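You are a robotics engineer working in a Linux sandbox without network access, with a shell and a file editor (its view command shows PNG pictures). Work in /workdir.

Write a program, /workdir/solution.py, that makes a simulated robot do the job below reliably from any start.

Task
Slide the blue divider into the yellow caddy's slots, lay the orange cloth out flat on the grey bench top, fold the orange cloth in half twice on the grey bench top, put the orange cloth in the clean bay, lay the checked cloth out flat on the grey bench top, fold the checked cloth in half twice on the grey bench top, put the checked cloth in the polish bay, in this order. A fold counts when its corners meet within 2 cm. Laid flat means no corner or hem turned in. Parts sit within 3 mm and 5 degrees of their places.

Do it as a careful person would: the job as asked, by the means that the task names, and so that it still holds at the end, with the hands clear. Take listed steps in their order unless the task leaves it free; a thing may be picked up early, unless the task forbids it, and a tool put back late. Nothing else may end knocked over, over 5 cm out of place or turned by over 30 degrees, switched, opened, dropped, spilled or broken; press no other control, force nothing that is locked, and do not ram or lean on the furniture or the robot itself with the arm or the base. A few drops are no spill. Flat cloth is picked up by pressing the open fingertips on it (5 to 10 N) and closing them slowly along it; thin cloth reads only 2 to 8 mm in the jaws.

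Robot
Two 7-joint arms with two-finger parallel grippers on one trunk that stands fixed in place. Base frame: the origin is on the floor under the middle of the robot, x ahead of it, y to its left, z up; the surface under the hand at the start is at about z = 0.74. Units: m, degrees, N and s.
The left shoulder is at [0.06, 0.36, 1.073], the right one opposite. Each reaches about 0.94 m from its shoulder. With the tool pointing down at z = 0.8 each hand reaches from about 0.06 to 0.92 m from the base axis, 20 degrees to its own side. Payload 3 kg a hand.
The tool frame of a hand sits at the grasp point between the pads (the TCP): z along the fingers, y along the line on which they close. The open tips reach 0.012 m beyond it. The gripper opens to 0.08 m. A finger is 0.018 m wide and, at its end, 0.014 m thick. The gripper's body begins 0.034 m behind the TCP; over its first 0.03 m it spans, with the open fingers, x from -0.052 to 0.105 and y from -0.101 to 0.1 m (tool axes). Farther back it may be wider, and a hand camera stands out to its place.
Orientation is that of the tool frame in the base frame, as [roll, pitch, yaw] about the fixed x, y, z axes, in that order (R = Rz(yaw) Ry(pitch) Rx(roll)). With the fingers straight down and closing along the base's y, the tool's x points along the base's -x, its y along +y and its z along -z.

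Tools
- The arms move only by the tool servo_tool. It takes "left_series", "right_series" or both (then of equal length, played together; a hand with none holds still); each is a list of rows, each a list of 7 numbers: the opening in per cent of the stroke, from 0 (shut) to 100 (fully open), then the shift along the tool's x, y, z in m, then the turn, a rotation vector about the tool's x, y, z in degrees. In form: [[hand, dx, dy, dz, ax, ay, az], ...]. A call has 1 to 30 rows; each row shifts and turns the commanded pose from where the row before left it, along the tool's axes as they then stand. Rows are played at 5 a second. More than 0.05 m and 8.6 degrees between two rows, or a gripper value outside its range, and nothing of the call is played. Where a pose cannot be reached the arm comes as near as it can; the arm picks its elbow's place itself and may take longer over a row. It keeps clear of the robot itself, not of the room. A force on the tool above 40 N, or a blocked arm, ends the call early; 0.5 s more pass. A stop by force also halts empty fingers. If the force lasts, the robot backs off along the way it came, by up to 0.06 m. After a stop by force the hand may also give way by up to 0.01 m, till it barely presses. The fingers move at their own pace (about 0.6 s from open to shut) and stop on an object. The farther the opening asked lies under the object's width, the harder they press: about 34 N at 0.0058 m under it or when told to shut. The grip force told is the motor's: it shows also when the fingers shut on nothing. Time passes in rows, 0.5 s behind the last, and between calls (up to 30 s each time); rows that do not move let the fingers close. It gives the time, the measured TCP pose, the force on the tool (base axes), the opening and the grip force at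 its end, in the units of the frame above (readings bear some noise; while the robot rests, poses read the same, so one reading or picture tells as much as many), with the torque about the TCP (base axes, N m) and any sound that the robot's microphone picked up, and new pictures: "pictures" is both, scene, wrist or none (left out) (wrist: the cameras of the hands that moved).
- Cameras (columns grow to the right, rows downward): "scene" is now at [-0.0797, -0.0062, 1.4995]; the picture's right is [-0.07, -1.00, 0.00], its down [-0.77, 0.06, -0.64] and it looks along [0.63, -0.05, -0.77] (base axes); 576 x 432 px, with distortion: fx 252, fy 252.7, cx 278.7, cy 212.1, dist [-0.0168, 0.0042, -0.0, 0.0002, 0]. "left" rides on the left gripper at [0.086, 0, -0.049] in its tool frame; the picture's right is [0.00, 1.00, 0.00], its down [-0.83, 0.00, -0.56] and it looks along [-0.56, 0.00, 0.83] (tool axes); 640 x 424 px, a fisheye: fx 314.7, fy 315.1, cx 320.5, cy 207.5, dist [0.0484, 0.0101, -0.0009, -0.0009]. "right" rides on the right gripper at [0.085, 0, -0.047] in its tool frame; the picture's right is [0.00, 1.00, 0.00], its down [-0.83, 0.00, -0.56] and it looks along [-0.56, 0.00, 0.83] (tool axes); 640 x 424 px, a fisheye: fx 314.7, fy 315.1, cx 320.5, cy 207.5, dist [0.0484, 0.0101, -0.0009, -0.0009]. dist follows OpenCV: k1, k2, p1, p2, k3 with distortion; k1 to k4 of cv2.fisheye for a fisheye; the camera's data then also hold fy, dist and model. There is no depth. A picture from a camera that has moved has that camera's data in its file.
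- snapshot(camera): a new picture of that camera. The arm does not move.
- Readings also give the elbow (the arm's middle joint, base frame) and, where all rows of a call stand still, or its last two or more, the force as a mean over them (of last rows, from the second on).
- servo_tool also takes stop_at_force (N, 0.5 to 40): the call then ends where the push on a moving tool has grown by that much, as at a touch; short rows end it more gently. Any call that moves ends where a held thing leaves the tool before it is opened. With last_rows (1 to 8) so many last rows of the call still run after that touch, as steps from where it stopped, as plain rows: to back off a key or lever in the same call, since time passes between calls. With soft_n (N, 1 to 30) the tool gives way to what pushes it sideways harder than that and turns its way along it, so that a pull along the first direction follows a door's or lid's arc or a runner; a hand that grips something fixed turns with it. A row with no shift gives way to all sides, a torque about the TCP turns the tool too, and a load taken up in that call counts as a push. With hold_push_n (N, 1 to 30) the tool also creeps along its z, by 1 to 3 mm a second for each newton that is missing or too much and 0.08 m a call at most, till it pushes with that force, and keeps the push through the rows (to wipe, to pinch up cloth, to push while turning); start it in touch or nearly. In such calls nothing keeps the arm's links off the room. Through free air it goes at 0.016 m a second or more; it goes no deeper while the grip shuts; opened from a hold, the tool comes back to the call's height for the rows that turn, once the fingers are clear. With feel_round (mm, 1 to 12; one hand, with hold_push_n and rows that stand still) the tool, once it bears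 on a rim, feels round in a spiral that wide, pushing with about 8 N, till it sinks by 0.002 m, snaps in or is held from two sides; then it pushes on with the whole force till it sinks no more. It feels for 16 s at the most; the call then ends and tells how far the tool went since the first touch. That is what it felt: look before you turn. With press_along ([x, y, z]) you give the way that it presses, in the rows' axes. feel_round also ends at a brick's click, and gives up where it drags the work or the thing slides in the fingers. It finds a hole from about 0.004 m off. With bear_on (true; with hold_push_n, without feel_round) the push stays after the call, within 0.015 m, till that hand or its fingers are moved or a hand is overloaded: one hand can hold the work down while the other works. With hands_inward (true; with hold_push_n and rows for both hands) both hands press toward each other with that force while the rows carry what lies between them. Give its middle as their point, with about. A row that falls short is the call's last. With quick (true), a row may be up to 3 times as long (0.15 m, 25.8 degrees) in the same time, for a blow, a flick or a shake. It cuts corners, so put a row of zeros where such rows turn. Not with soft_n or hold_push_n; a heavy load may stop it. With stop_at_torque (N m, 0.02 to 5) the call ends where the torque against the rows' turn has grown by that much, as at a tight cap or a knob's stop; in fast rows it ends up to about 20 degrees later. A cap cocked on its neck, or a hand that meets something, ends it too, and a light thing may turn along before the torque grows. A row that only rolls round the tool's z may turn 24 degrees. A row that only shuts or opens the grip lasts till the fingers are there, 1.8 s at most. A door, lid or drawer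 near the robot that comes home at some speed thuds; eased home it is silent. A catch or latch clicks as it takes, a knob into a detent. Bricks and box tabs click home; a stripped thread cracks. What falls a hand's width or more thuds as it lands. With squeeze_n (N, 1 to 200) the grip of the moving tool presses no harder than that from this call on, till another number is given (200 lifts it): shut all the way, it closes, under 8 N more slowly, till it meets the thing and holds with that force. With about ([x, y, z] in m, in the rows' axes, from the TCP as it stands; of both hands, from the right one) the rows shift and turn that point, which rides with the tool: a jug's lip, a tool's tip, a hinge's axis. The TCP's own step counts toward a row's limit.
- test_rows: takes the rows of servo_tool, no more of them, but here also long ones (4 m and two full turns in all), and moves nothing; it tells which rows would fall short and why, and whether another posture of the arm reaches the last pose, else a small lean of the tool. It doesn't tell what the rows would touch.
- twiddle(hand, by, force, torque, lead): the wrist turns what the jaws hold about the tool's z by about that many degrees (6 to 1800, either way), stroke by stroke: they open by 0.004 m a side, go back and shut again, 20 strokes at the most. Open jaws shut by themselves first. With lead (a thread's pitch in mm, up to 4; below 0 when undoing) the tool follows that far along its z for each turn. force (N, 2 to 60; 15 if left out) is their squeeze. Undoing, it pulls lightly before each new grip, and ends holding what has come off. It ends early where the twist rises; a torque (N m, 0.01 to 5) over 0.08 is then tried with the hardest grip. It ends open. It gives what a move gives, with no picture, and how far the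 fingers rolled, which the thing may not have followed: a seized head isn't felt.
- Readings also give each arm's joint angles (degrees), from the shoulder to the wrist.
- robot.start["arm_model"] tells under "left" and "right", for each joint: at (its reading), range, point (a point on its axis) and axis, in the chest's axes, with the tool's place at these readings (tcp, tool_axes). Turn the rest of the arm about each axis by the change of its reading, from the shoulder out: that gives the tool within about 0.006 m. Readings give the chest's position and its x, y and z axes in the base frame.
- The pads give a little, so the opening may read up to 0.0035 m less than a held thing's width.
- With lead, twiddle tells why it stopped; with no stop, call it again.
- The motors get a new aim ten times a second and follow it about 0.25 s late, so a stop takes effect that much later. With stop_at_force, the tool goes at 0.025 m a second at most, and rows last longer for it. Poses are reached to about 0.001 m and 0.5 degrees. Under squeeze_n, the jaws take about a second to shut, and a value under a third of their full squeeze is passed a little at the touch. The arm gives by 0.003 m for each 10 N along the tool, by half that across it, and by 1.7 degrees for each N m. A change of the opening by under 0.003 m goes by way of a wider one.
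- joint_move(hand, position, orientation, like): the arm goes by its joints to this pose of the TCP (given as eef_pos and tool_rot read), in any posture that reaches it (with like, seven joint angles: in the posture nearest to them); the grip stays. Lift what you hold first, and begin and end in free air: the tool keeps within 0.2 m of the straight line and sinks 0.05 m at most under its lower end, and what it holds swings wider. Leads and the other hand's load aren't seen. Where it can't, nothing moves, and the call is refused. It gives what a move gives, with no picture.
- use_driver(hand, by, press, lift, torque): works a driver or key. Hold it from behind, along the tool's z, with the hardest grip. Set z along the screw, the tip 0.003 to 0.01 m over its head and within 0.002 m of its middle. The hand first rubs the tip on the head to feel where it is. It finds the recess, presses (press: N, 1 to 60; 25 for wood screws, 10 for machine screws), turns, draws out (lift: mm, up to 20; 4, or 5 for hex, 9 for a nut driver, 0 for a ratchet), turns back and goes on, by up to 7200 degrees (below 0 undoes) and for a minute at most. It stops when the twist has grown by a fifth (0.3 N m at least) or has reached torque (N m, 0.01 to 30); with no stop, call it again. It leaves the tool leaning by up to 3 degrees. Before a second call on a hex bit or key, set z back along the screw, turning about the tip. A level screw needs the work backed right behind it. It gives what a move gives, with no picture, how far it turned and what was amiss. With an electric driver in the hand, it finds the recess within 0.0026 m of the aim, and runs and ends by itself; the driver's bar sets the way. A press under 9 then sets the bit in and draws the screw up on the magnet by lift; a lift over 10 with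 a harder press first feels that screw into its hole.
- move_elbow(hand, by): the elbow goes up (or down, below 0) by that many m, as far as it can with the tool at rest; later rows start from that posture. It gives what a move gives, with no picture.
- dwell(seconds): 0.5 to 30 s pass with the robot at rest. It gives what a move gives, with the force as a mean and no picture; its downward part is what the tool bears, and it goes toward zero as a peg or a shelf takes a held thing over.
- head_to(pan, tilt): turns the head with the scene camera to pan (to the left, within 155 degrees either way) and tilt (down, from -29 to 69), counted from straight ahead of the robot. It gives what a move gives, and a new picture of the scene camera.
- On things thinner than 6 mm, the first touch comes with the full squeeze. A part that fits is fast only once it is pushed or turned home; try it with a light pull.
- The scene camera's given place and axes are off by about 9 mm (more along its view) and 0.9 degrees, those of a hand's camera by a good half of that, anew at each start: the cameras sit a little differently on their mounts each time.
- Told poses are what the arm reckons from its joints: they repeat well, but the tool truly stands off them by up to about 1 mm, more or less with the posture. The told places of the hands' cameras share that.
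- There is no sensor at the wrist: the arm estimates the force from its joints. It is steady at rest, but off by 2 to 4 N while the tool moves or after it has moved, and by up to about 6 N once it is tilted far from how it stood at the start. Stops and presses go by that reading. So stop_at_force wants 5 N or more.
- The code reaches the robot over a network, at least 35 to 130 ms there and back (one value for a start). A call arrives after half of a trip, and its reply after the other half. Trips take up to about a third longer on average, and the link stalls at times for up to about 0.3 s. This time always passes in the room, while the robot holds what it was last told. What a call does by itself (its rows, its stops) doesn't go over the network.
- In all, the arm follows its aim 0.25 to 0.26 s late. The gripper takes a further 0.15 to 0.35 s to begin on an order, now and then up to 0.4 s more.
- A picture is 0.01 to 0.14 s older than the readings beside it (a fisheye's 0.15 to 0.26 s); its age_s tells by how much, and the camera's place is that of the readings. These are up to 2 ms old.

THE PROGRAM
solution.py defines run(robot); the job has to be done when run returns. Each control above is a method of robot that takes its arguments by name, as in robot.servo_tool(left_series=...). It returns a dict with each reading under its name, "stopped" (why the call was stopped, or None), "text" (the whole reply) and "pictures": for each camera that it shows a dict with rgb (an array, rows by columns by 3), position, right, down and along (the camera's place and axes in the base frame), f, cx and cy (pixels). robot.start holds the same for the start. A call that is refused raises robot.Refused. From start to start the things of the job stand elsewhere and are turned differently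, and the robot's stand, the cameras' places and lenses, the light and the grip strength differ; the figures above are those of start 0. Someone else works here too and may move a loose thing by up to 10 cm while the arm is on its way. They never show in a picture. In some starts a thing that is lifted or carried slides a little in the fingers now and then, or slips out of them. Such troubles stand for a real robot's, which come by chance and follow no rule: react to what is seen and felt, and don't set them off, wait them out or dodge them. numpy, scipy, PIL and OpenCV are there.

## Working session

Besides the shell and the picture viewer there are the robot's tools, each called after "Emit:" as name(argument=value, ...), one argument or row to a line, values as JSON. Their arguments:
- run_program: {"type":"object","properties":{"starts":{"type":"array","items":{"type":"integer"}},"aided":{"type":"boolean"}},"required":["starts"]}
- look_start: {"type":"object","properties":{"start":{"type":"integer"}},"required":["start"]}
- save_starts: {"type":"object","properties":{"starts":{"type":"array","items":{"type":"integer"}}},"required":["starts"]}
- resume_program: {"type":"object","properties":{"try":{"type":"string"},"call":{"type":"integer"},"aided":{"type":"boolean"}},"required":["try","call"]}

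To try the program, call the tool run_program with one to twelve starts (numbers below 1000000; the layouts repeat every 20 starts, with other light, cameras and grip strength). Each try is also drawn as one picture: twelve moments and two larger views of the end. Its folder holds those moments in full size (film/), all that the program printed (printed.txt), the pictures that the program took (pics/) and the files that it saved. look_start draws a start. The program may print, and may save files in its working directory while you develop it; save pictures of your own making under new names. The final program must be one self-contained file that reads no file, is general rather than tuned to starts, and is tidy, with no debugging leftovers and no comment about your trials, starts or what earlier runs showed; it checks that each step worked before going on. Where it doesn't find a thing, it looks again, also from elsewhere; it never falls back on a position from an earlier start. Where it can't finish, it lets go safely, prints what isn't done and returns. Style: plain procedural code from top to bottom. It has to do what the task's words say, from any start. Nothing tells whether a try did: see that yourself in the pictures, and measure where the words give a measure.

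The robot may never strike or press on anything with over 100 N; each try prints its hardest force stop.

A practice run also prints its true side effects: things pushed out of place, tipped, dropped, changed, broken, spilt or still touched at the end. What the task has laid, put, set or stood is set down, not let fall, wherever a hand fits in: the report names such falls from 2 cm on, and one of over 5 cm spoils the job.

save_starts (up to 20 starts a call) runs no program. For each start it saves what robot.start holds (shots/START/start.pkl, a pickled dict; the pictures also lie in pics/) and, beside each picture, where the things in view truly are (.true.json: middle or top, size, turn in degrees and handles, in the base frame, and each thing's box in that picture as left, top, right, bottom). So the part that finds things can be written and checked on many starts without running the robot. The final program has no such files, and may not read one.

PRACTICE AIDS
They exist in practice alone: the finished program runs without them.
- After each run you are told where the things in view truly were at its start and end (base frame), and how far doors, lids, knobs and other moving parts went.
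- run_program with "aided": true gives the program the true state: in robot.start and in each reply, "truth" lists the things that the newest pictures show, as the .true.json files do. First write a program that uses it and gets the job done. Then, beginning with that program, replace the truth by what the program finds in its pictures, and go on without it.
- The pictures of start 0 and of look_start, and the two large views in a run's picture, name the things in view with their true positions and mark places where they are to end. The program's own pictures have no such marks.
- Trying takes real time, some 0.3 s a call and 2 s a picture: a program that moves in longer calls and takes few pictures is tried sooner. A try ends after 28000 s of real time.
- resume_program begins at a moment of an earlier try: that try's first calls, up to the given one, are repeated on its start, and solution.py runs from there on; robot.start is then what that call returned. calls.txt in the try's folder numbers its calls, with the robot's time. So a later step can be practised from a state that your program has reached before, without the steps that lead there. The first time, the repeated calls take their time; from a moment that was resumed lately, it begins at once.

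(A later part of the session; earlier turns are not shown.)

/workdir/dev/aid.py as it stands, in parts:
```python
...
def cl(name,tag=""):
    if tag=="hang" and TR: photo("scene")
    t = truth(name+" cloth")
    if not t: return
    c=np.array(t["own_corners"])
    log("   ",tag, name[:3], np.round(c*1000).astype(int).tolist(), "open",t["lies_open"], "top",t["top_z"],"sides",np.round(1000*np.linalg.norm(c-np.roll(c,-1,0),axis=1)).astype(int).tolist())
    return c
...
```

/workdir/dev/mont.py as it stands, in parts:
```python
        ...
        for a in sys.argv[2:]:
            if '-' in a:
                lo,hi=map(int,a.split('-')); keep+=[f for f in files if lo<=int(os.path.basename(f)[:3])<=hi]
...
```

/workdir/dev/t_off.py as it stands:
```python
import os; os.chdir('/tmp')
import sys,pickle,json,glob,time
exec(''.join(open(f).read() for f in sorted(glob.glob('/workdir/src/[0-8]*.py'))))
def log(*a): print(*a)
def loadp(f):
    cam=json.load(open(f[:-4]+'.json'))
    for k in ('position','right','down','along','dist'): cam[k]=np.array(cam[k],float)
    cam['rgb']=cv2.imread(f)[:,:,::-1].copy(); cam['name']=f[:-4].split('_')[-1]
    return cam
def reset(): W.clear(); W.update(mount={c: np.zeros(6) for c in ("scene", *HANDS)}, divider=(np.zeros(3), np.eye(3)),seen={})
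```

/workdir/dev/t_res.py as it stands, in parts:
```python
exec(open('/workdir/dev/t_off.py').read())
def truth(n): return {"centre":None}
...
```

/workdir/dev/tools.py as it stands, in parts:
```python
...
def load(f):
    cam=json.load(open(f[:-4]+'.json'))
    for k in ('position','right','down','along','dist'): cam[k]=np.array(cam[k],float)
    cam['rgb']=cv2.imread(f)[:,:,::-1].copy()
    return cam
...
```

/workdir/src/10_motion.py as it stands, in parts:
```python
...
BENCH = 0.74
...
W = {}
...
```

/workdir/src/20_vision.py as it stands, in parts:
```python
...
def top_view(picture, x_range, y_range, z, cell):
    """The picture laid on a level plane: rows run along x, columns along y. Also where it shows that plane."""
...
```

View /workdir/view/m.png

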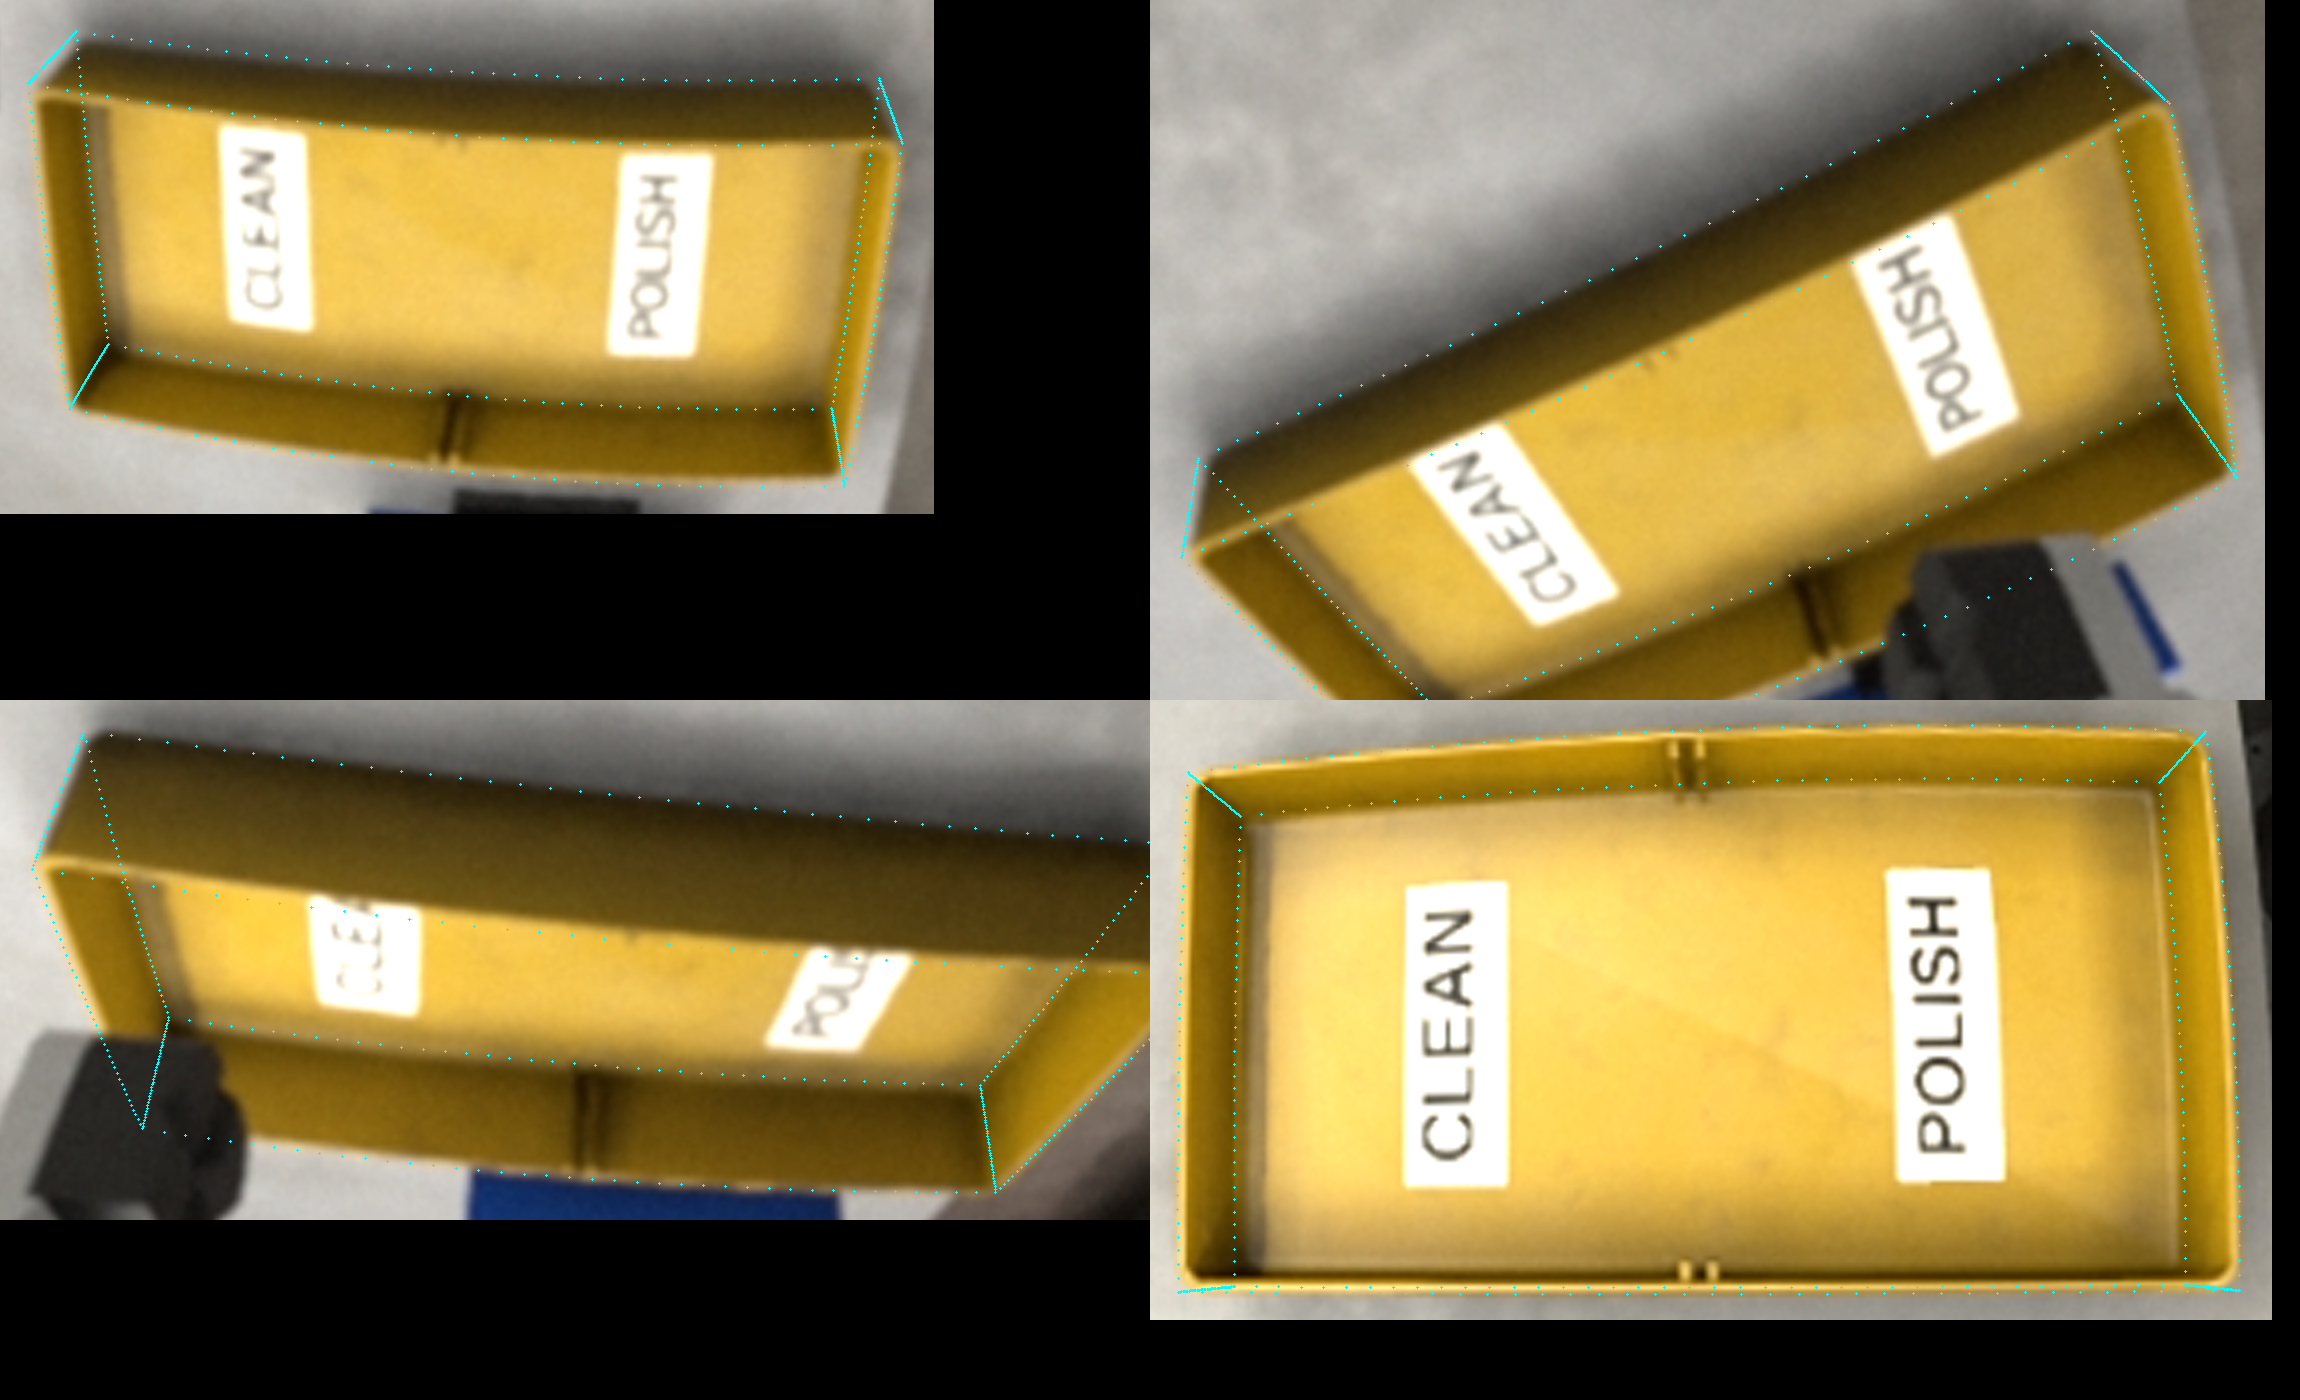

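```bash
cd /workdir && for s in 0 1 2 3 4 5 6 7 8 9 10 11; do echo "== $s $(head -1 runs/006_start$s/log.txt | cut -c25-) $(grep '^end' runs/006_start$s/log.txt | cut -c1-24)"; sed -n '/^divider done/,$p' runs/006_start$s/log.txt | grep -E '^(pinch|state|draw|   STOP|taut)' | python3 -c "
import sys,re
o=[]
for l in sys.stdin:
    if l.startswith('pinch'): o.append('p('+','.join(re.findall(r'w(-?[\d.]+)',l))+')')
    elif l.startswith('state'): o.append('| '+l.split()[4])
    elif l.startswith('draw'): o.append('D')
    elif l.startswith('taut'): pass
    else: o.append('STOP:'+l.split(':')[1][:25])
print(' '.join(o))"; done
python3 - <<'E'
import cv2,glob,numpy as np
rows=[]
for s in range(12):
    fs=sorted(glob.glob('/workdir/runs/006_start%d/top*.png'%s))[-7:]
    rows.append(np.hstack([cv2.resize(cv2.imread(f),(270,210),interpolation=cv2.INTER_AREA) for f in fs]))
cv2.imwrite('/workdir/view/m.png',np.vstack(rows[:6])); cv2.imwrite('/workdir/view/m2.png',np.vstack(rows[6:]))
E
```

```text
== 0  'close': 0, 'taut': 0, 'short': 0.012, 'lean': 0, 'opening': 0.03, 'inset': 0.015} end #106 t=232(588) | L 
p(4.9) | 0.28 D p(4.1) | 0.27 p(3.8,2.2) | 0.39 p(5.1,2.7) | 0.39 p(5.4,3.0) | 0.40 p(5.4,0.5) | 0.40 D p(0.0) | 0.41
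== 1  'close': 1, 'taut': 1, 'short': 0.012, 'lean': 0, 'opening': 0.03, 'inset': 0.028} end #182 t=326(690) | L 
p(8.1) | 0.29 D p(2.4) | 0.43 D p(3.0) STOP: the arm was blocked (for | 0.50 p(0.8,0.0) | 0.50 p(0.0,0.0) | 0.52 p(2.4,0.0) | 0.50 D p(2.7) STOP: the arm was blocked (for STOP: the arm was blocked (for | 0.54
== 2  'close': 2, 'taut': 0, 'short': 0.012, 'lean': 0, 'opening': 0.022, 'inset': 0.012} end #186 t=338(772) | L 
p(4.0) | 0.28 D p(3.7) | 0.28 D p(2.5) | 0.46 p(2.1,2.1) | 0.48 D p(1.9) | 0.39 D p(1.8) STOP: the arm was blocked (for | 0.32 D p(0.0) | 0.34
== 3  'close': 3, 'taut': 1, 'short': 0.012, 'lean': 0, 'opening': 0.03, 'inset': 0.015} end #202 t=356(833) | L 
p(5.4) | 0.29 D p(5.4) | 0.31 p(9.0,5.3) | 0.39 D p(3.8) | 0.45 D p(2.9) STOP: the arm was blocked (for STOP: the arm was blocked (for STOP: the arm was blocked (for | 0.41 D p(4.2) STOP: the arm was blocked (for STOP: the arm was blocked (for | 0.51 p(2.1,1.8) | 0.90
== 4  'close': 0, 'taut': 0, 'short': 0.012, 'lean': 0, 'opening': 0.03, 'inset': 0.028} end #189 t=336(748) | L 
p(3.8) | 0.29 D p(2.6) | 0.62 D p(2.6) | 0.37 D p(3.2) | 0.45 p(1.6,2.2) | 0.65 D p(2.9) | 0.52 D p(3.2) | 0.33
== 5  'close': 1, 'taut': 1, 'short': 0.012, 'lean': 0, 'opening': 0.022, 'inset': 0.012} end #188 t=349(765) | L 
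p(4.8) | 0.29 D p(3.7) | 0.37 D p(3.7) | 0.65 p(3.4,1.4) | 0.41 D p(4.4) | 0.35 D p(3.4) | 0.40 p(0.0,0.0) | 0.40
== 6  'close': 2, 'taut': 0, 'short': 0.012, 'lean': 20, 'opening': 0.03, 'inset': 0.015} end #193 t=328(753) | L 
p(6.7) | 0.29 D p(3.6) | 0.45 p(8.4,1.0) | 0.31 D p(0.7) | 0.34 D p(2.9) STOP: the arm was blocked (for STOP: the arm was blocked (for STOP: the arm was blocked (for STOP: the arm was blocked; the | 0.34 D p(0.0) | 0.35 D p(3.1) STOP: the arm was blocked (for STOP: the arm was blocked (for STOP: the arm was blocked; the STOP: the arm was blocked; the | 0.31
== 7  'close': 3, 'taut': 1, 'short': 0.012, 'lean': 20, 'opening': 0.03, 'inset': 0.028} end #184 t=312(676) | L 
p(6.2) | 0.28 D p(7.6) | 0.40 p(0.0,2.0) | 0.41 p(0.0,1.4) | 0.42 p(0.0,0.0) | 0.41 D p(2.5) | 0.34 p(0.6,0.0) | 0.35
== 8  'close': 0, 'taut': 0, 'short': 0.012, 'lean': 20, 'opening': 0.022, 'inset': 0.012} end #177 t=292(627) | L 
p(3.2) | 0.29 D p(3.5) | 0.34 p(0.0,3.8) | 0.33 p(0.0,4.2) | 0.33 p(0.0,4.9) | 0.33 D p(3.2) | 0.41 p(0.0,0.0) | 0.41
== 9  'close': 1, 'taut': 1, 'short': 0.012, 'lean': 20, 'opening': 0.03, 'inset': 0.015} end #184 t=308(652) | L 
p(6.8) | 0.28 D p(4.1) | 0.35 p(0.0,3.2) | 0.34 p(2.2,2.9) | 0.69 D p(1.6) STOP: the held thing left the  | 0.68 D p(0.0) | 0.68 D p(4.3) | 0.48
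== 10  'close': 2, 'taut': 0, 'short': 0.012, 'lean': 20, 'opening': 0.03, 'inset': 0.028} end #191 t=355(743) | L 
p(5.5) | 0.27 D p(2.5) STOP: the force on the tool pa STOP: the force on the tool pa | 0.52 D p(2.3) STOP: the force on the tool pa STOP: the force on the tool pa | 0.45 D p(2.5) STOP: the force on the tool pa STOP: the force on the tool pa | 0.42 D p(3.6) STOP: the force on the tool pa STOP: the force on the tool pa | 0.45 D p(2.2) STOP: the force on the tool pa STOP: the force on the tool pa | 0.56 D p(2.7) STOP: the force on the tool pa STOP: the force on the tool pa | 0.41
== 11  'close': 3, 'taut': 1, 'short': 0.012, 'lean': 20, 'opening': 0.022, 'inset': 0.012} end #189 t=341(770) | L 
p(6.8) | 0.29 D p(6.0) | 0.40 p(0.0,0.0) | 0.39 p(0.0,1.6) | 0.38 p(0.0,0.0) | 0.37 D p(3.2) | 0.56 D p(2.8) STOP: the arm was blocked (for STOP: the arm was blocked (for | 0.57
```

View /workdir/view/m.png

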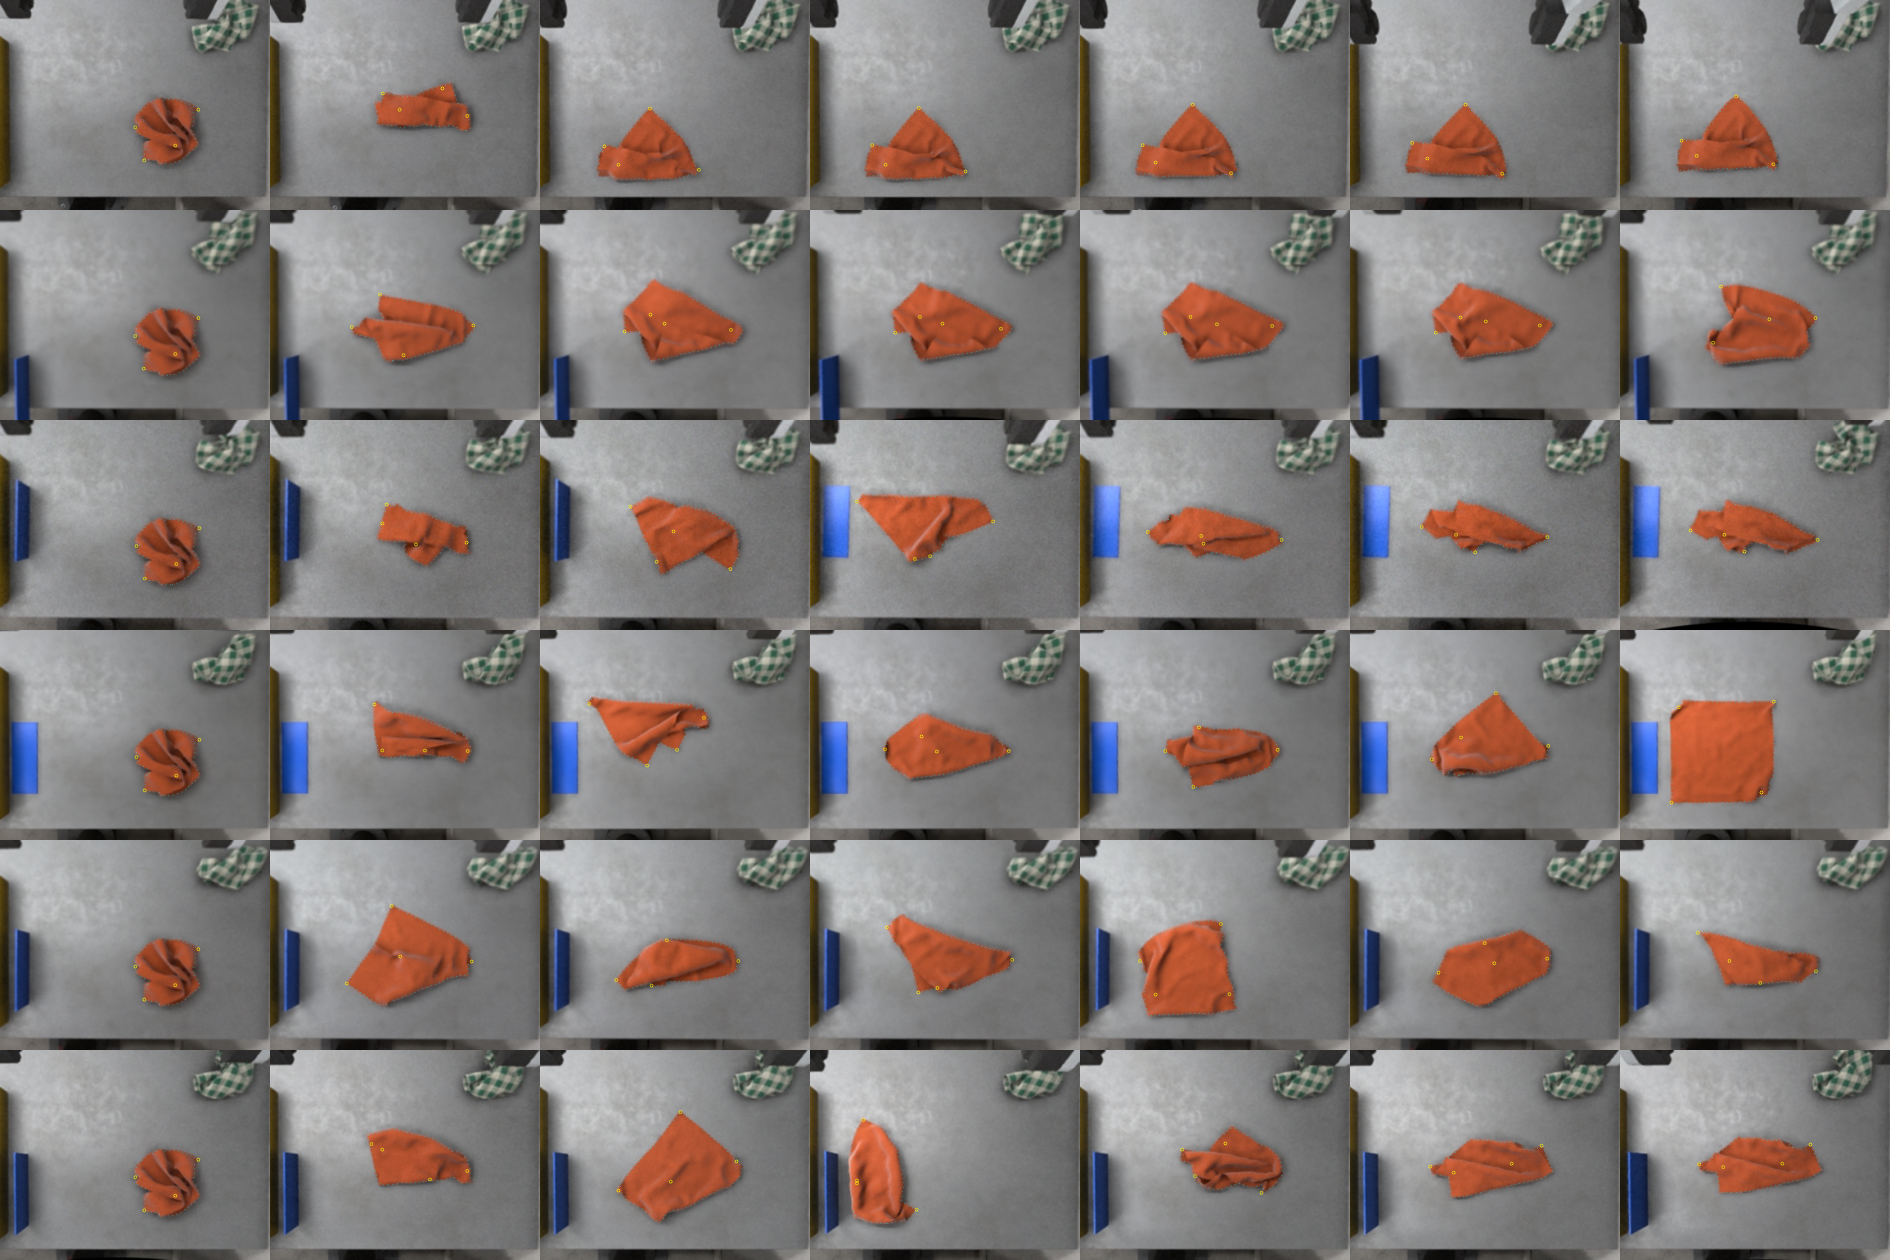

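```bash
cd /workdir && for s in 1 7 8 11; do echo "== $s"; sed -n '/^divider done/,$p' runs/006_start$s/log.txt | grep -E '^(touch|pinch|draw|   STOP|   SHORT)' | sed 's/head pan.*//; s/t=[0-9]*([0-9]*)//' | cut -c1-200 | sed -n '5,24p'; done
```

```text
== 1
draw [ 0.573 -0.33 ] 30
touch #126  | R [0.5735, -0.33, 0.7556] F[-0.7, 3.2, 2.3] w40.0 elb -0.36
pinch #127  | R [0.5735, -0.33, 0.7556] F[-0.6, 2.8, 1.7] w2.4 elb -0.36
draw [ 0.555 -0.066] 3
touch #137  | R [0.5543, -0.0668, 0.7564] F[0.7, -1.1, 2.9] w39.7 elb -0.27
pinch #138  | R [0.5543, -0.067, 0.7565] F[0.3, 1.0, 2.7] w3.0 elb -0.27
   STOP call 141 stopped in row 18 (right hand): the arm was blocked (forearm on something outside); the commanded pose is now the measured one
   SHORT [[0.0, 0.007, 0.0, 0.3, 0.0, 0.2]] stopped in row 18 (right hand): the arm was blocked (forearm on something outside); the commanded pose is now the measured one
touch #149  | L [0.6529, -0.1305, 0.7557] F[-0.4, 1.6, 5.9] w30.0 | R [0.5452, -0.3302, 0.756] F[0.5, 1.2, 2.0] w30.2 elb -0.39
pinch #150  | L [0.6529, -0.1305, 0.7559] F[0.6, 0.2, 5.2] w0.8 | R [0.5454, -0.3303, 0.7558] F[1.4, 0.1, 2.1] w0.0 elb -0.39
touch #157  | L [0.646, -0.1239, 0.7553] F[0.0, 0.9, 6.8] w29.7 | R [0.5516, -0.3261, 0.7563] F[-0.2, 0.4, 4.1] w29.7 elb -0.39
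pinch #158  | L [0.6462, -0.124, 0.7554] F[2.4, -0.5, 5.1] w0.0 | R [0.5517, -0.3262, 0.7562] F[0.6, 0.7, 4.0] w0.0 elb -0.39
touch #165  | L [0.6446, -0.1209, 0.7556] F[-0.8, 2.1, 6.6] w30.2 | R [0.5578, -0.3294, 0.7571] F[0.9, 2.7, 2.6] w29.7 elb -0.40
pinch #166  | L [0.6454, -0.1212, 0.7556] F[2.4, -1.0, 5.6] w2.4 | R [0.5577, -0.3291, 0.7569] F[0.1, 1.0, 2.6] w0.0 elb -0.40
draw [ 0.594 -0.066] -16
touch #173  | R [0.5934, -0.0667, 0.7544] F[2.5, -0.3, 2.8] w40.0 elb -0.28
pinch #174  | R [0.5944, -0.0666, 0.7545] F[1.1, -1.1, 5.5] w2.7 elb -0.28
   STOP call 177 stopped in row 18 (right hand): the arm was blocked (forearm on something outside); the commanded pose is now the measured one
   SHORT [[0.002, 0.057, 0.017, 0.5, 0.0, 0.1]] stopped in row 18 (right hand): the arm was blocked (forearm on something outside); the commanded pose is now the measured one
   STOP call 178 stopped in row 2 (right hand): the arm was blocked (forearm on something outside); the commanded pose is now the measured one
== 7
draw [ 0.417 -0.275] 45
touch #126  | R [0.4179, -0.2756, 0.7574] F[-1.5, 3.1, 4.2] w39.8 elb -0.33
pinch #128  | R [0.4183, -0.2755, 0.7577] F[-2.6, 2.6, 3.9] w7.6 elb -0.33
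touch #138  | L [0.566, -0.1383, 0.7541] F[-2.3, 0.9, 7.4] w29.7 | R [0.5492, -0.3463, 0.7563] F[0.6, 2.3, 4.7] w29.4 elb -0.38
pinch #140  | L [0.5664, -0.1379, 0.7541] F[2.2, -0.4, 6.5] w0.0 | R [0.5494, -0.3454, 0.7568] F[0.5, 4.5, 4.2] w2.0 elb -0.38
touch #147  | L [0.4814, -0.1884, 0.7548] F[-1.0, 0.7, 6.0] w30.5 | R [0.521, -0.3982, 0.7618] F[0.8, 0.1, 7.3] w30.5 elb -0.39
pinch #149  | L [0.4805, -0.1892, 0.7547] F[-0.3, 0.3, 6.1] w0.0 | R [0.5189, -0.3965, 0.7593] F[-0.8, 2.5, 1.7] w1.4 elb -0.39
touch #156  | L [0.4838, -0.1898, 0.7548] F[1.1, 0.1, 5.1] w29.4 | R [0.5136, -0.4013, 0.7563] F[-1.9, -0.6, 3.8] w30.2 elb -0.39
pinch #158  | L [0.4836, -0.1898, 0.7548] F[-2.3, -0.6, 5.1] w0.0 | R [0.5134, -0.4013, 0.7562] F[-2.4, -0.5, 2.1] w0.0 elb -0.39
draw [ 0.582 -0.147] -32
touch #165  | R [0.5826, -0.1474, 0.7536] F[-2.4, 0.3, 8.3] w40.0 elb -0.28
pinch #167  | R [0.5833, -0.147, 0.7538] F[0.4, -0.9, 4.2] w2.5 elb -0.29
touch #178  | L [0.5287, -0.1767, 0.7542] F[-2.6, 2.5, 6.6] w30.0 | R [0.5085, -0.376, 0.7542] F[-2.2, 2.1, 11.9] w30.2 elb -0.40
pinch #180  | L [0.5292, -0.177, 0.7543] F[0.1, 0.5, 5.0] w0.6 | R [0.509, -0.3756, 0.7541] F[-0.2, 3.4, 3.7] w0.0 elb -0.41
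== 8
draw [ 0.416 -0.277] 44
touch #125  | R [0.4174, -0.2771, 0.7576] F[-0.5, 0.8, 6.8] w39.9 elb -0.32
pinch #126  | R [0.4176, -0.2768, 0.7579] F[0.2, 0.2, 5.1] w3.5 elb -0.32
touch #136  | L [0.4835, -0.1808, 0.7546] F[-0.7, 1.6, 4.1] w22.4 | R [0.4898, -0.3937, 0.7569] F[0.1, -0.5, 6.2] w22.0 elb -0.37
pinch #137  | L [0.4838, -0.1812, 0.7546] F[1.2, 0.9, 5.6] w0.0 | R [0.4906, -0.3928, 0.7582] F[-2.0, -0.1, 6.8] w3.8 elb -0.37
touch #144  | L [0.4919, -0.1772, 0.7548] F[-0.4, 2.2, 5.7] w22.0 | R [0.4992, -0.3898, 0.7561] F[-1.0, 0.2, 5.5] w22.0 elb -0.37
pinch #145  | L [0.492, -0.1781, 0.7545] F[0.5, 1.3, 4.9] w0.0 | R [0.4995, -0.3896, 0.7564] F[-0.3, -0.1, 5.3] w4.2 elb -0.37
touch #152  | L [0.4985, -0.1798, 0.7545] F[-2.1, 1.6, 7.0] w21.7 | R [0.5124, -0.3945, 0.7561] F[-1.8, -0.3, 5.9] w22.0 elb -0.38
pinch #153  | L [0.499, -0.1799, 0.7546] F[1.0, 0.9, 7.3] w0.0 | R [0.5125, -0.3943, 0.7575] F[-1.8, 0.4, 6.9] w4.9 elb -0.38
draw [ 0.618 -0.165] -33
touch #160  | R [0.6175, -0.1662, 0.7561] F[-0.8, 0.4, 2.6] w39.5 elb -0.28
pinch #161  | R [0.6188, -0.1665, 0.7585] F[-0.5, -2.0, 6.2] w3.2 elb -0.28
touch #172  | L [0.4508, -0.1806, 0.7561] F[0.2, 1.5, 5.3] w22.0 | R [0.4799, -0.3745, 0.7554] F[-0.5, 0.1, 4.2] w21.7 elb -0.39
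pinch #173  | L [0.4506, -0.1801, 0.7562] F[0.8, 0.6, 5.3] w0.0 | R [0.4797, -0.3742, 0.7554] F[0.1, 0.6, 2.8] w0.0 elb -0.39
== 11
draw [ 0.469 -0.226] 45
touch #128  | R [0.4693, -0.2259, 0.7572] F[-0.4, 1.6, 3.0] w39.6 elb -0.31
pinch #130  | R [0.4693, -0.2256, 0.7574] F[-0.8, 0.9, 3.5] w6.0 elb -0.31
touch #140  | L [0.5292, -0.1315, 0.7558] F[-0.2, 0.2, 6.5] w21.6 | R [0.5455, -0.337, 0.7562] F[-0.7, -1.6, 3.5] w22.0 elb -0.37
pinch #142  | L [0.5296, -0.1314, 0.756] F[0.8, -0.6, 6.4] w0.0 | R [0.5453, -0.3374, 0.7559] F[-0.8, -0.3, 3.2] w0.0 elb -0.37
touch #149  | L [0.5361, -0.129, 0.7557] F[1.1, -0.2, 6.6] w22.0 | R [0.5589, -0.3366, 0.7559] F[-2.9, 0.5, 4.0] w22.0 elb -0.37
pinch #151  | L [0.5369, -0.1294, 0.7559] F[2.0, -1.1, 6.0] w0.0 | R [0.5585, -0.3366, 0.7561] F[-1.3, -0.2, 6.0] w1.6 elb -0.37
touch #158  | L [0.54, -0.1279, 0.7558] F[1.5, 1.3, 7.3] w22.0 | R [0.5697, -0.3392, 0.7561] F[-0.4, -1.2, 5.7] w22.0 elb -0.38
pinch #160  | L [0.5403, -0.1282, 0.7558] F[3.6, -0.2, 6.6] w0.0 | R [0.5697, -0.339, 0.7561] F[-1.6, 0.5, 6.7] w0.0 elb -0.38
draw [ 0.643 -0.096] -17
touch #167  | R [0.643, -0.0969, 0.7544] F[-0.1, 1.5, 6.5] w40.0 elb -0.26
pinch #169  | R [0.6438, -0.0972, 0.7542] F[-0.3, -1.1, 7.3] w3.2 elb -0.26
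draw [ 0.547 -0.048] -2
touch #179  | R [0.5471, -0.0475, 0.753] F[-0.7, -1.0, 8.9] w40.0 elb -0.27
pinch #181  | R [0.5479, -0.0472, 0.7533] F[-0.4, -1.2, 6.7] w2.8 elb -0.27
   STOP call 184 stopped in row 18 (right hand): the arm was blocked (forearm on something outside); the commanded pose is now the measured one
   SHORT [[0.002, 0.028, 0.007, 0.1, 0.2, 0.3]] stopped in row 18 (right hand): the arm was blocked (forearm on something outside); the commanded pose is now the measured one
   STOP call 185 stopped in row 1 (right hand): the arm was blocked (forearm on something outside); the commanded pose is now the measured one
   SHORT [[0.001, 0.009, 0.001, 0.5, 0.1, 0.2]] stopped in row 1 (right hand): the arm was blocked (forearm on something outside); the commanded pose is now the measured one
```

```bash
cd /workdir && sed -n '/^divider done/,$p' runs/006_start3/log.txt | tail -32 | sed 's/head pan.*//' | cut -c1-220; ls runs/006_start3/pics | tail -40 | grep png | tr '\n' ' '; W=480 C=4 python3 dev/mont.py 6:3 'pics/1[3-9]*scene.png' 'pics/2*scene.png' 'film/0[6-9]*' 'film/1*'
```

```text
pinch #167 t=272(646) | R [0.5583, -0.0402, 0.7525] F[0.2, -2.0, 8.9] w2.9 elb -0.26
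    hang ora [[609, 36, 953], [557, 79, 1164], [504, 154, 944], [539, 46, 830]] open 0.15 top 1.172 sides [222, 238, 161, 142]
   STOP call 170 stopped in row 18 (right hand): the arm was blocked (forearm on something outside); the commanded pose is now the measured one
   SHORT [[0.002, 0.009, 0.003, 0.3, 0.3, 0.1]] stopped in row 18 (right hand): the arm was blocked (forearm on something outside); the commanded pose is now the measured one
   STOP call 171 stopped in row 1 (right hand): the arm was blocked (forearm on something outside); the commanded pose is now the measured one
   SHORT [[0.002, 0.007, 0.003, 0.8, 0.1, 0.3]] stopped in row 1 (right hand): the arm was blocked (forearm on something outside); the commanded pose is now the measured one
   STOP call 173 stopped in row 1 (right hand): the arm was blocked (forearm on something outside); the commanded pose is now the measured one
   SHORT [[0.0, 0.0, 0.05, 0.0, 0.0, 0.1]] stopped in row 1 (right hand): the arm was blocked (forearm on something outside); the commanded pose is now the measured one
look07 #176 t=294(704) elb -0.32
    seen ora [[617, -136, 741], [558, -346, 751], [459, -121, 751], [554, -47, 750]] open 0.44 top 0.786 sides [218, 246, 120, 109]
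state orange 4 share 0.41 corners [139. 177.  28.  40.] sides 165 hems []
draw [ 0.56  -0.072] 1
touch #179 t=300(713) | R [0.5613, -0.0713, 0.7533] F[-0.5, -1.6, 9.0] w40.2 elb -0.28
pinch #181 t=304(724) | R [0.5618, -0.0708, 0.7535] F[0.4, -0.4, 9.8] w4.2 elb -0.28
    hang ora [[567, 164, 1017], [575, 57, 855], [606, 46, 925], [571, 64, 1148]] open 0.13 top 1.174 sides [194, 77, 226, 165]
   STOP call 184 stopped in row 18 (right hand): the arm was blocked (forearm on something outside); the commanded pose is now the measured one
   SHORT [[0.0, 0.043, 0.011, 0.3, 0.2, 0.1]] stopped in row 18 (right hand): the arm was blocked (forearm on something outside); the commanded pose is now the measured one
   STOP call 185 stopped in row 2 (right hand): the arm was blocked (forearm on something outside); the commanded pose is now the measured one
   SHORT [[0.0, 0.023, 0.006, 0.5, 0.2, 0.1]] stopped in row 2 (right hand): the arm was blocked (forearm on something outside); the commanded pose is now the measured one
look08 #189 t=326(774) elb -0.32
    seen ora [[709, -209, 749], [532, -37, 749], [591, -116, 741], [568, -348, 746]] open 0.54 top 0.79 sides [247, 99, 233, 198]
state orange 5 share 0.51 corners [ 42.   9.  56. 174.] sides 156 hems [np.float64(0.064)]
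touch #192 t=335(786) | L [0.5408, -0.0601, 0.7548] F[-1.3, 1.9, 5.6] w30.1 | R [0.685, -0.2061, 0.7528] F[-0.9, -0.6, 8.3] w30.2 elb -0.41
pinch #194 t=339(796) | L [0.5407, -0.0609, 0.7548] F[-2.0, 1.0, 5.5] w2.1 | R [0.6851, -0.2055, 0.7529] F[1.1, -0.3, 7.0] w1.8 elb -0.41
hung #195 t=343(805) | L [0.3837, -0.0032, 1.0494] F[-0.3, 2.2, 0.5] w1.9 | R [0.3836, -0.2056, 1.0506] F[0.9, 0.8, 0.0] w1.8 elb -0.23
taut #196 t=344(808) | L [0.3833, 0.0085, 1.0518] F[-1.2, -2.6, -0.4] w1.9 | R [0.3828, -0.2167, 1.0513] F[0.8, 4.0, 0.4] w1.8 elb -0.23
    hang ora [[394, -235, 1047], [393, 19, 1029], [400, 42, 803], [402, -214, 794]] open 0.13 top 1.05 sides [255, 227, 256, 254]
laid #198 t=348(820) | L [0.6655, 0.0078, 0.757] F[-2.4, 0.2, 2.7] w1.9 | R [0.6672, -0.2145, 0.7574] F[0.9, 1.4, 0.6] w1.8 elb -0.42
look09 #202 t=356(833) elb -0.33
    seen ora [[686, -230, 745], [672, 24, 741], [417, 44, 746], [443, -197, 741]] open 0.93 top 0.759 sides [254, 256, 242, 245]
state orange 6 share 0.90 corners [35. 17. 33.  4.] sides 22 hems [np.float64(0.068), np.float64(0.046)]
end #202 t=356(833) | L [0.5538, 0.3518, 1.0021] F[0.3, 0.9, -0.2] w80.0 | R [0.6003, -0.104, 1.1706] F[0.7, 1.2, 0.8] w79.8 elb -0.33
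123_left.png 126_left.png 128_left.png 130_left.png 133_right.png 135_right.png 148_right.png 150_right.png 159_scene.png 165_right.png 174_scene.png 179_right.png 188_scene.png 194_right.png 202_scene.png 210_right.png 218_scene.png 224_right.png 233_scene.png 238_right.png Traceback (most recent call last):
  File "/workdir/dev/mont.py", line 22, in <module>
    lo,hi=map(int,a.split('-')); keep+=[f for f in files if lo<=int(os.path.basename(f)[:3])<=hi]
    ^^^^^
ValueError: invalid literal for int() with base 10: 'pics/1[3'
```

View /workdir/view/m.png

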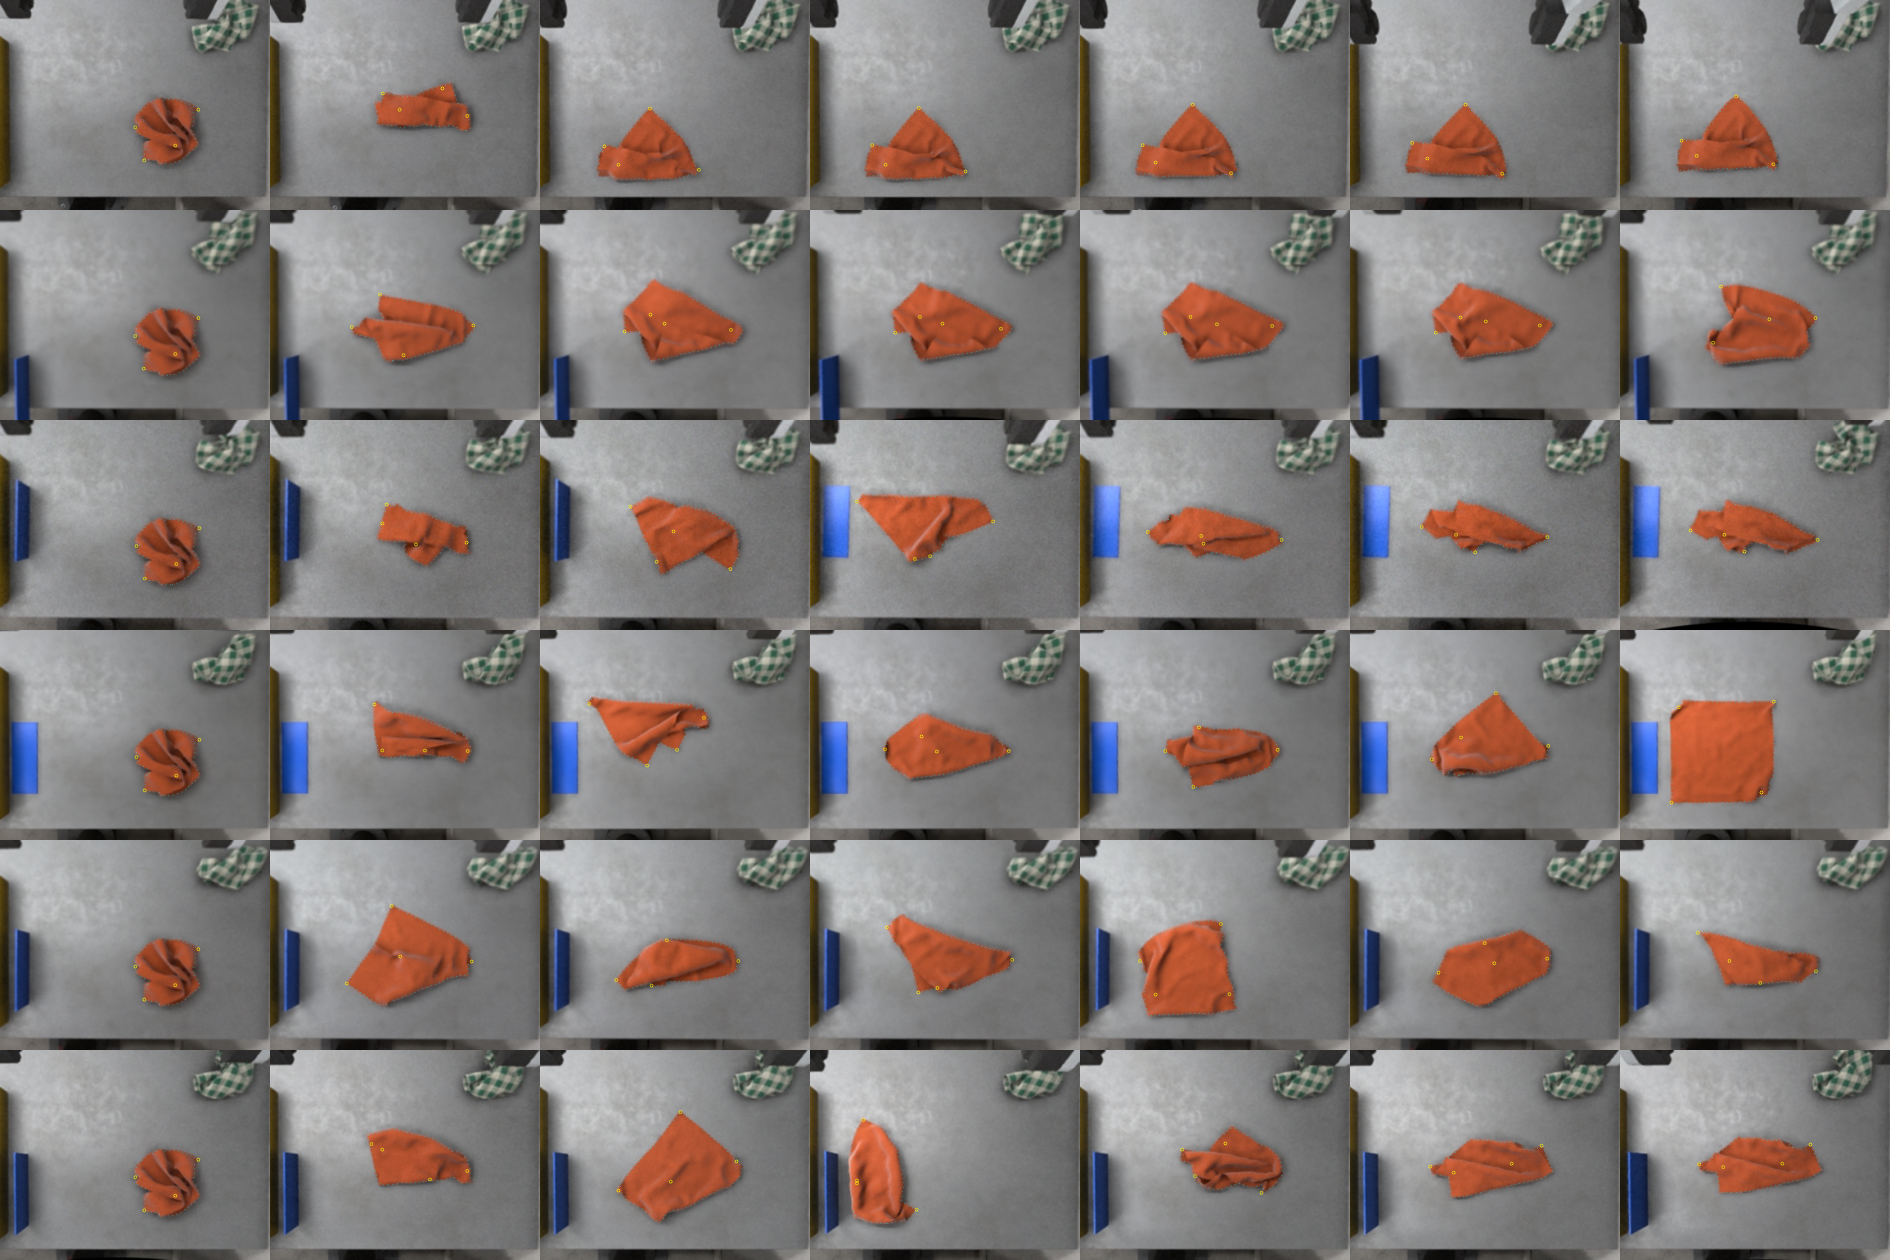

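```bash
cd /workdir && sed -i "s/if '-' in a:/if '-' in a and a[0].isdigit():/" dev/mont.py
cat > dev/t_zoom.py <<'E'
exec(open('/workdir/dev/t_off.py').read())
out=[]
for a in sys.argv[1:]:
    r,s,k=a.split(':')
    D=pickle.load(open('/workdir/runs/%03d_start%s/top%02d.pkl'%(int(r),s,int(k)),'rb')); reset(); W.update(D['W'])
    c=(D['outline'].min(0)+D['outline'].max(0))/2; h=float(os.environ.get('H',0.17)); cell=2*h/float(os.environ.get('W',480))
    v,_=top_view(W['picture'],(c[0]-h,c[0]+h-cell/2),(c[1]-h,c[1]+h-cell/2),BENCH+0.003,cell)
    v=np.clip(v/np.percentile(v,95)*230,0,255).astype(np.uint8)[:,:,::-1].copy()
    for p in D['truth']['own_corners']: cv2.circle(v,(int((p[1]-c[1]+h)/cell),int((p[0]-c[0]+h)/cell)),4,(0,255,255),1)
    v=v[::-1,::-1].copy(); cv2.putText(v,a,(4,14),0,0.45,(255,255,255),1); out.append(v)
C=int(os.environ.get('C',4))
while len(out)%C: out.append(out[0]*0)
cv2.imwrite('/workdir/view/m.png',np.vstack([np.hstack(out[i:i+C]) for i in range(0,len(out),C)]))
E
OMP_NUM_THREADS=1 python3 dev/t_zoom.py 6:0:1 6:0:3 6:3:9 6:3:8 6:4:5 6:4:7 6:9:6 6:5:5
```

```text
(no output)
```

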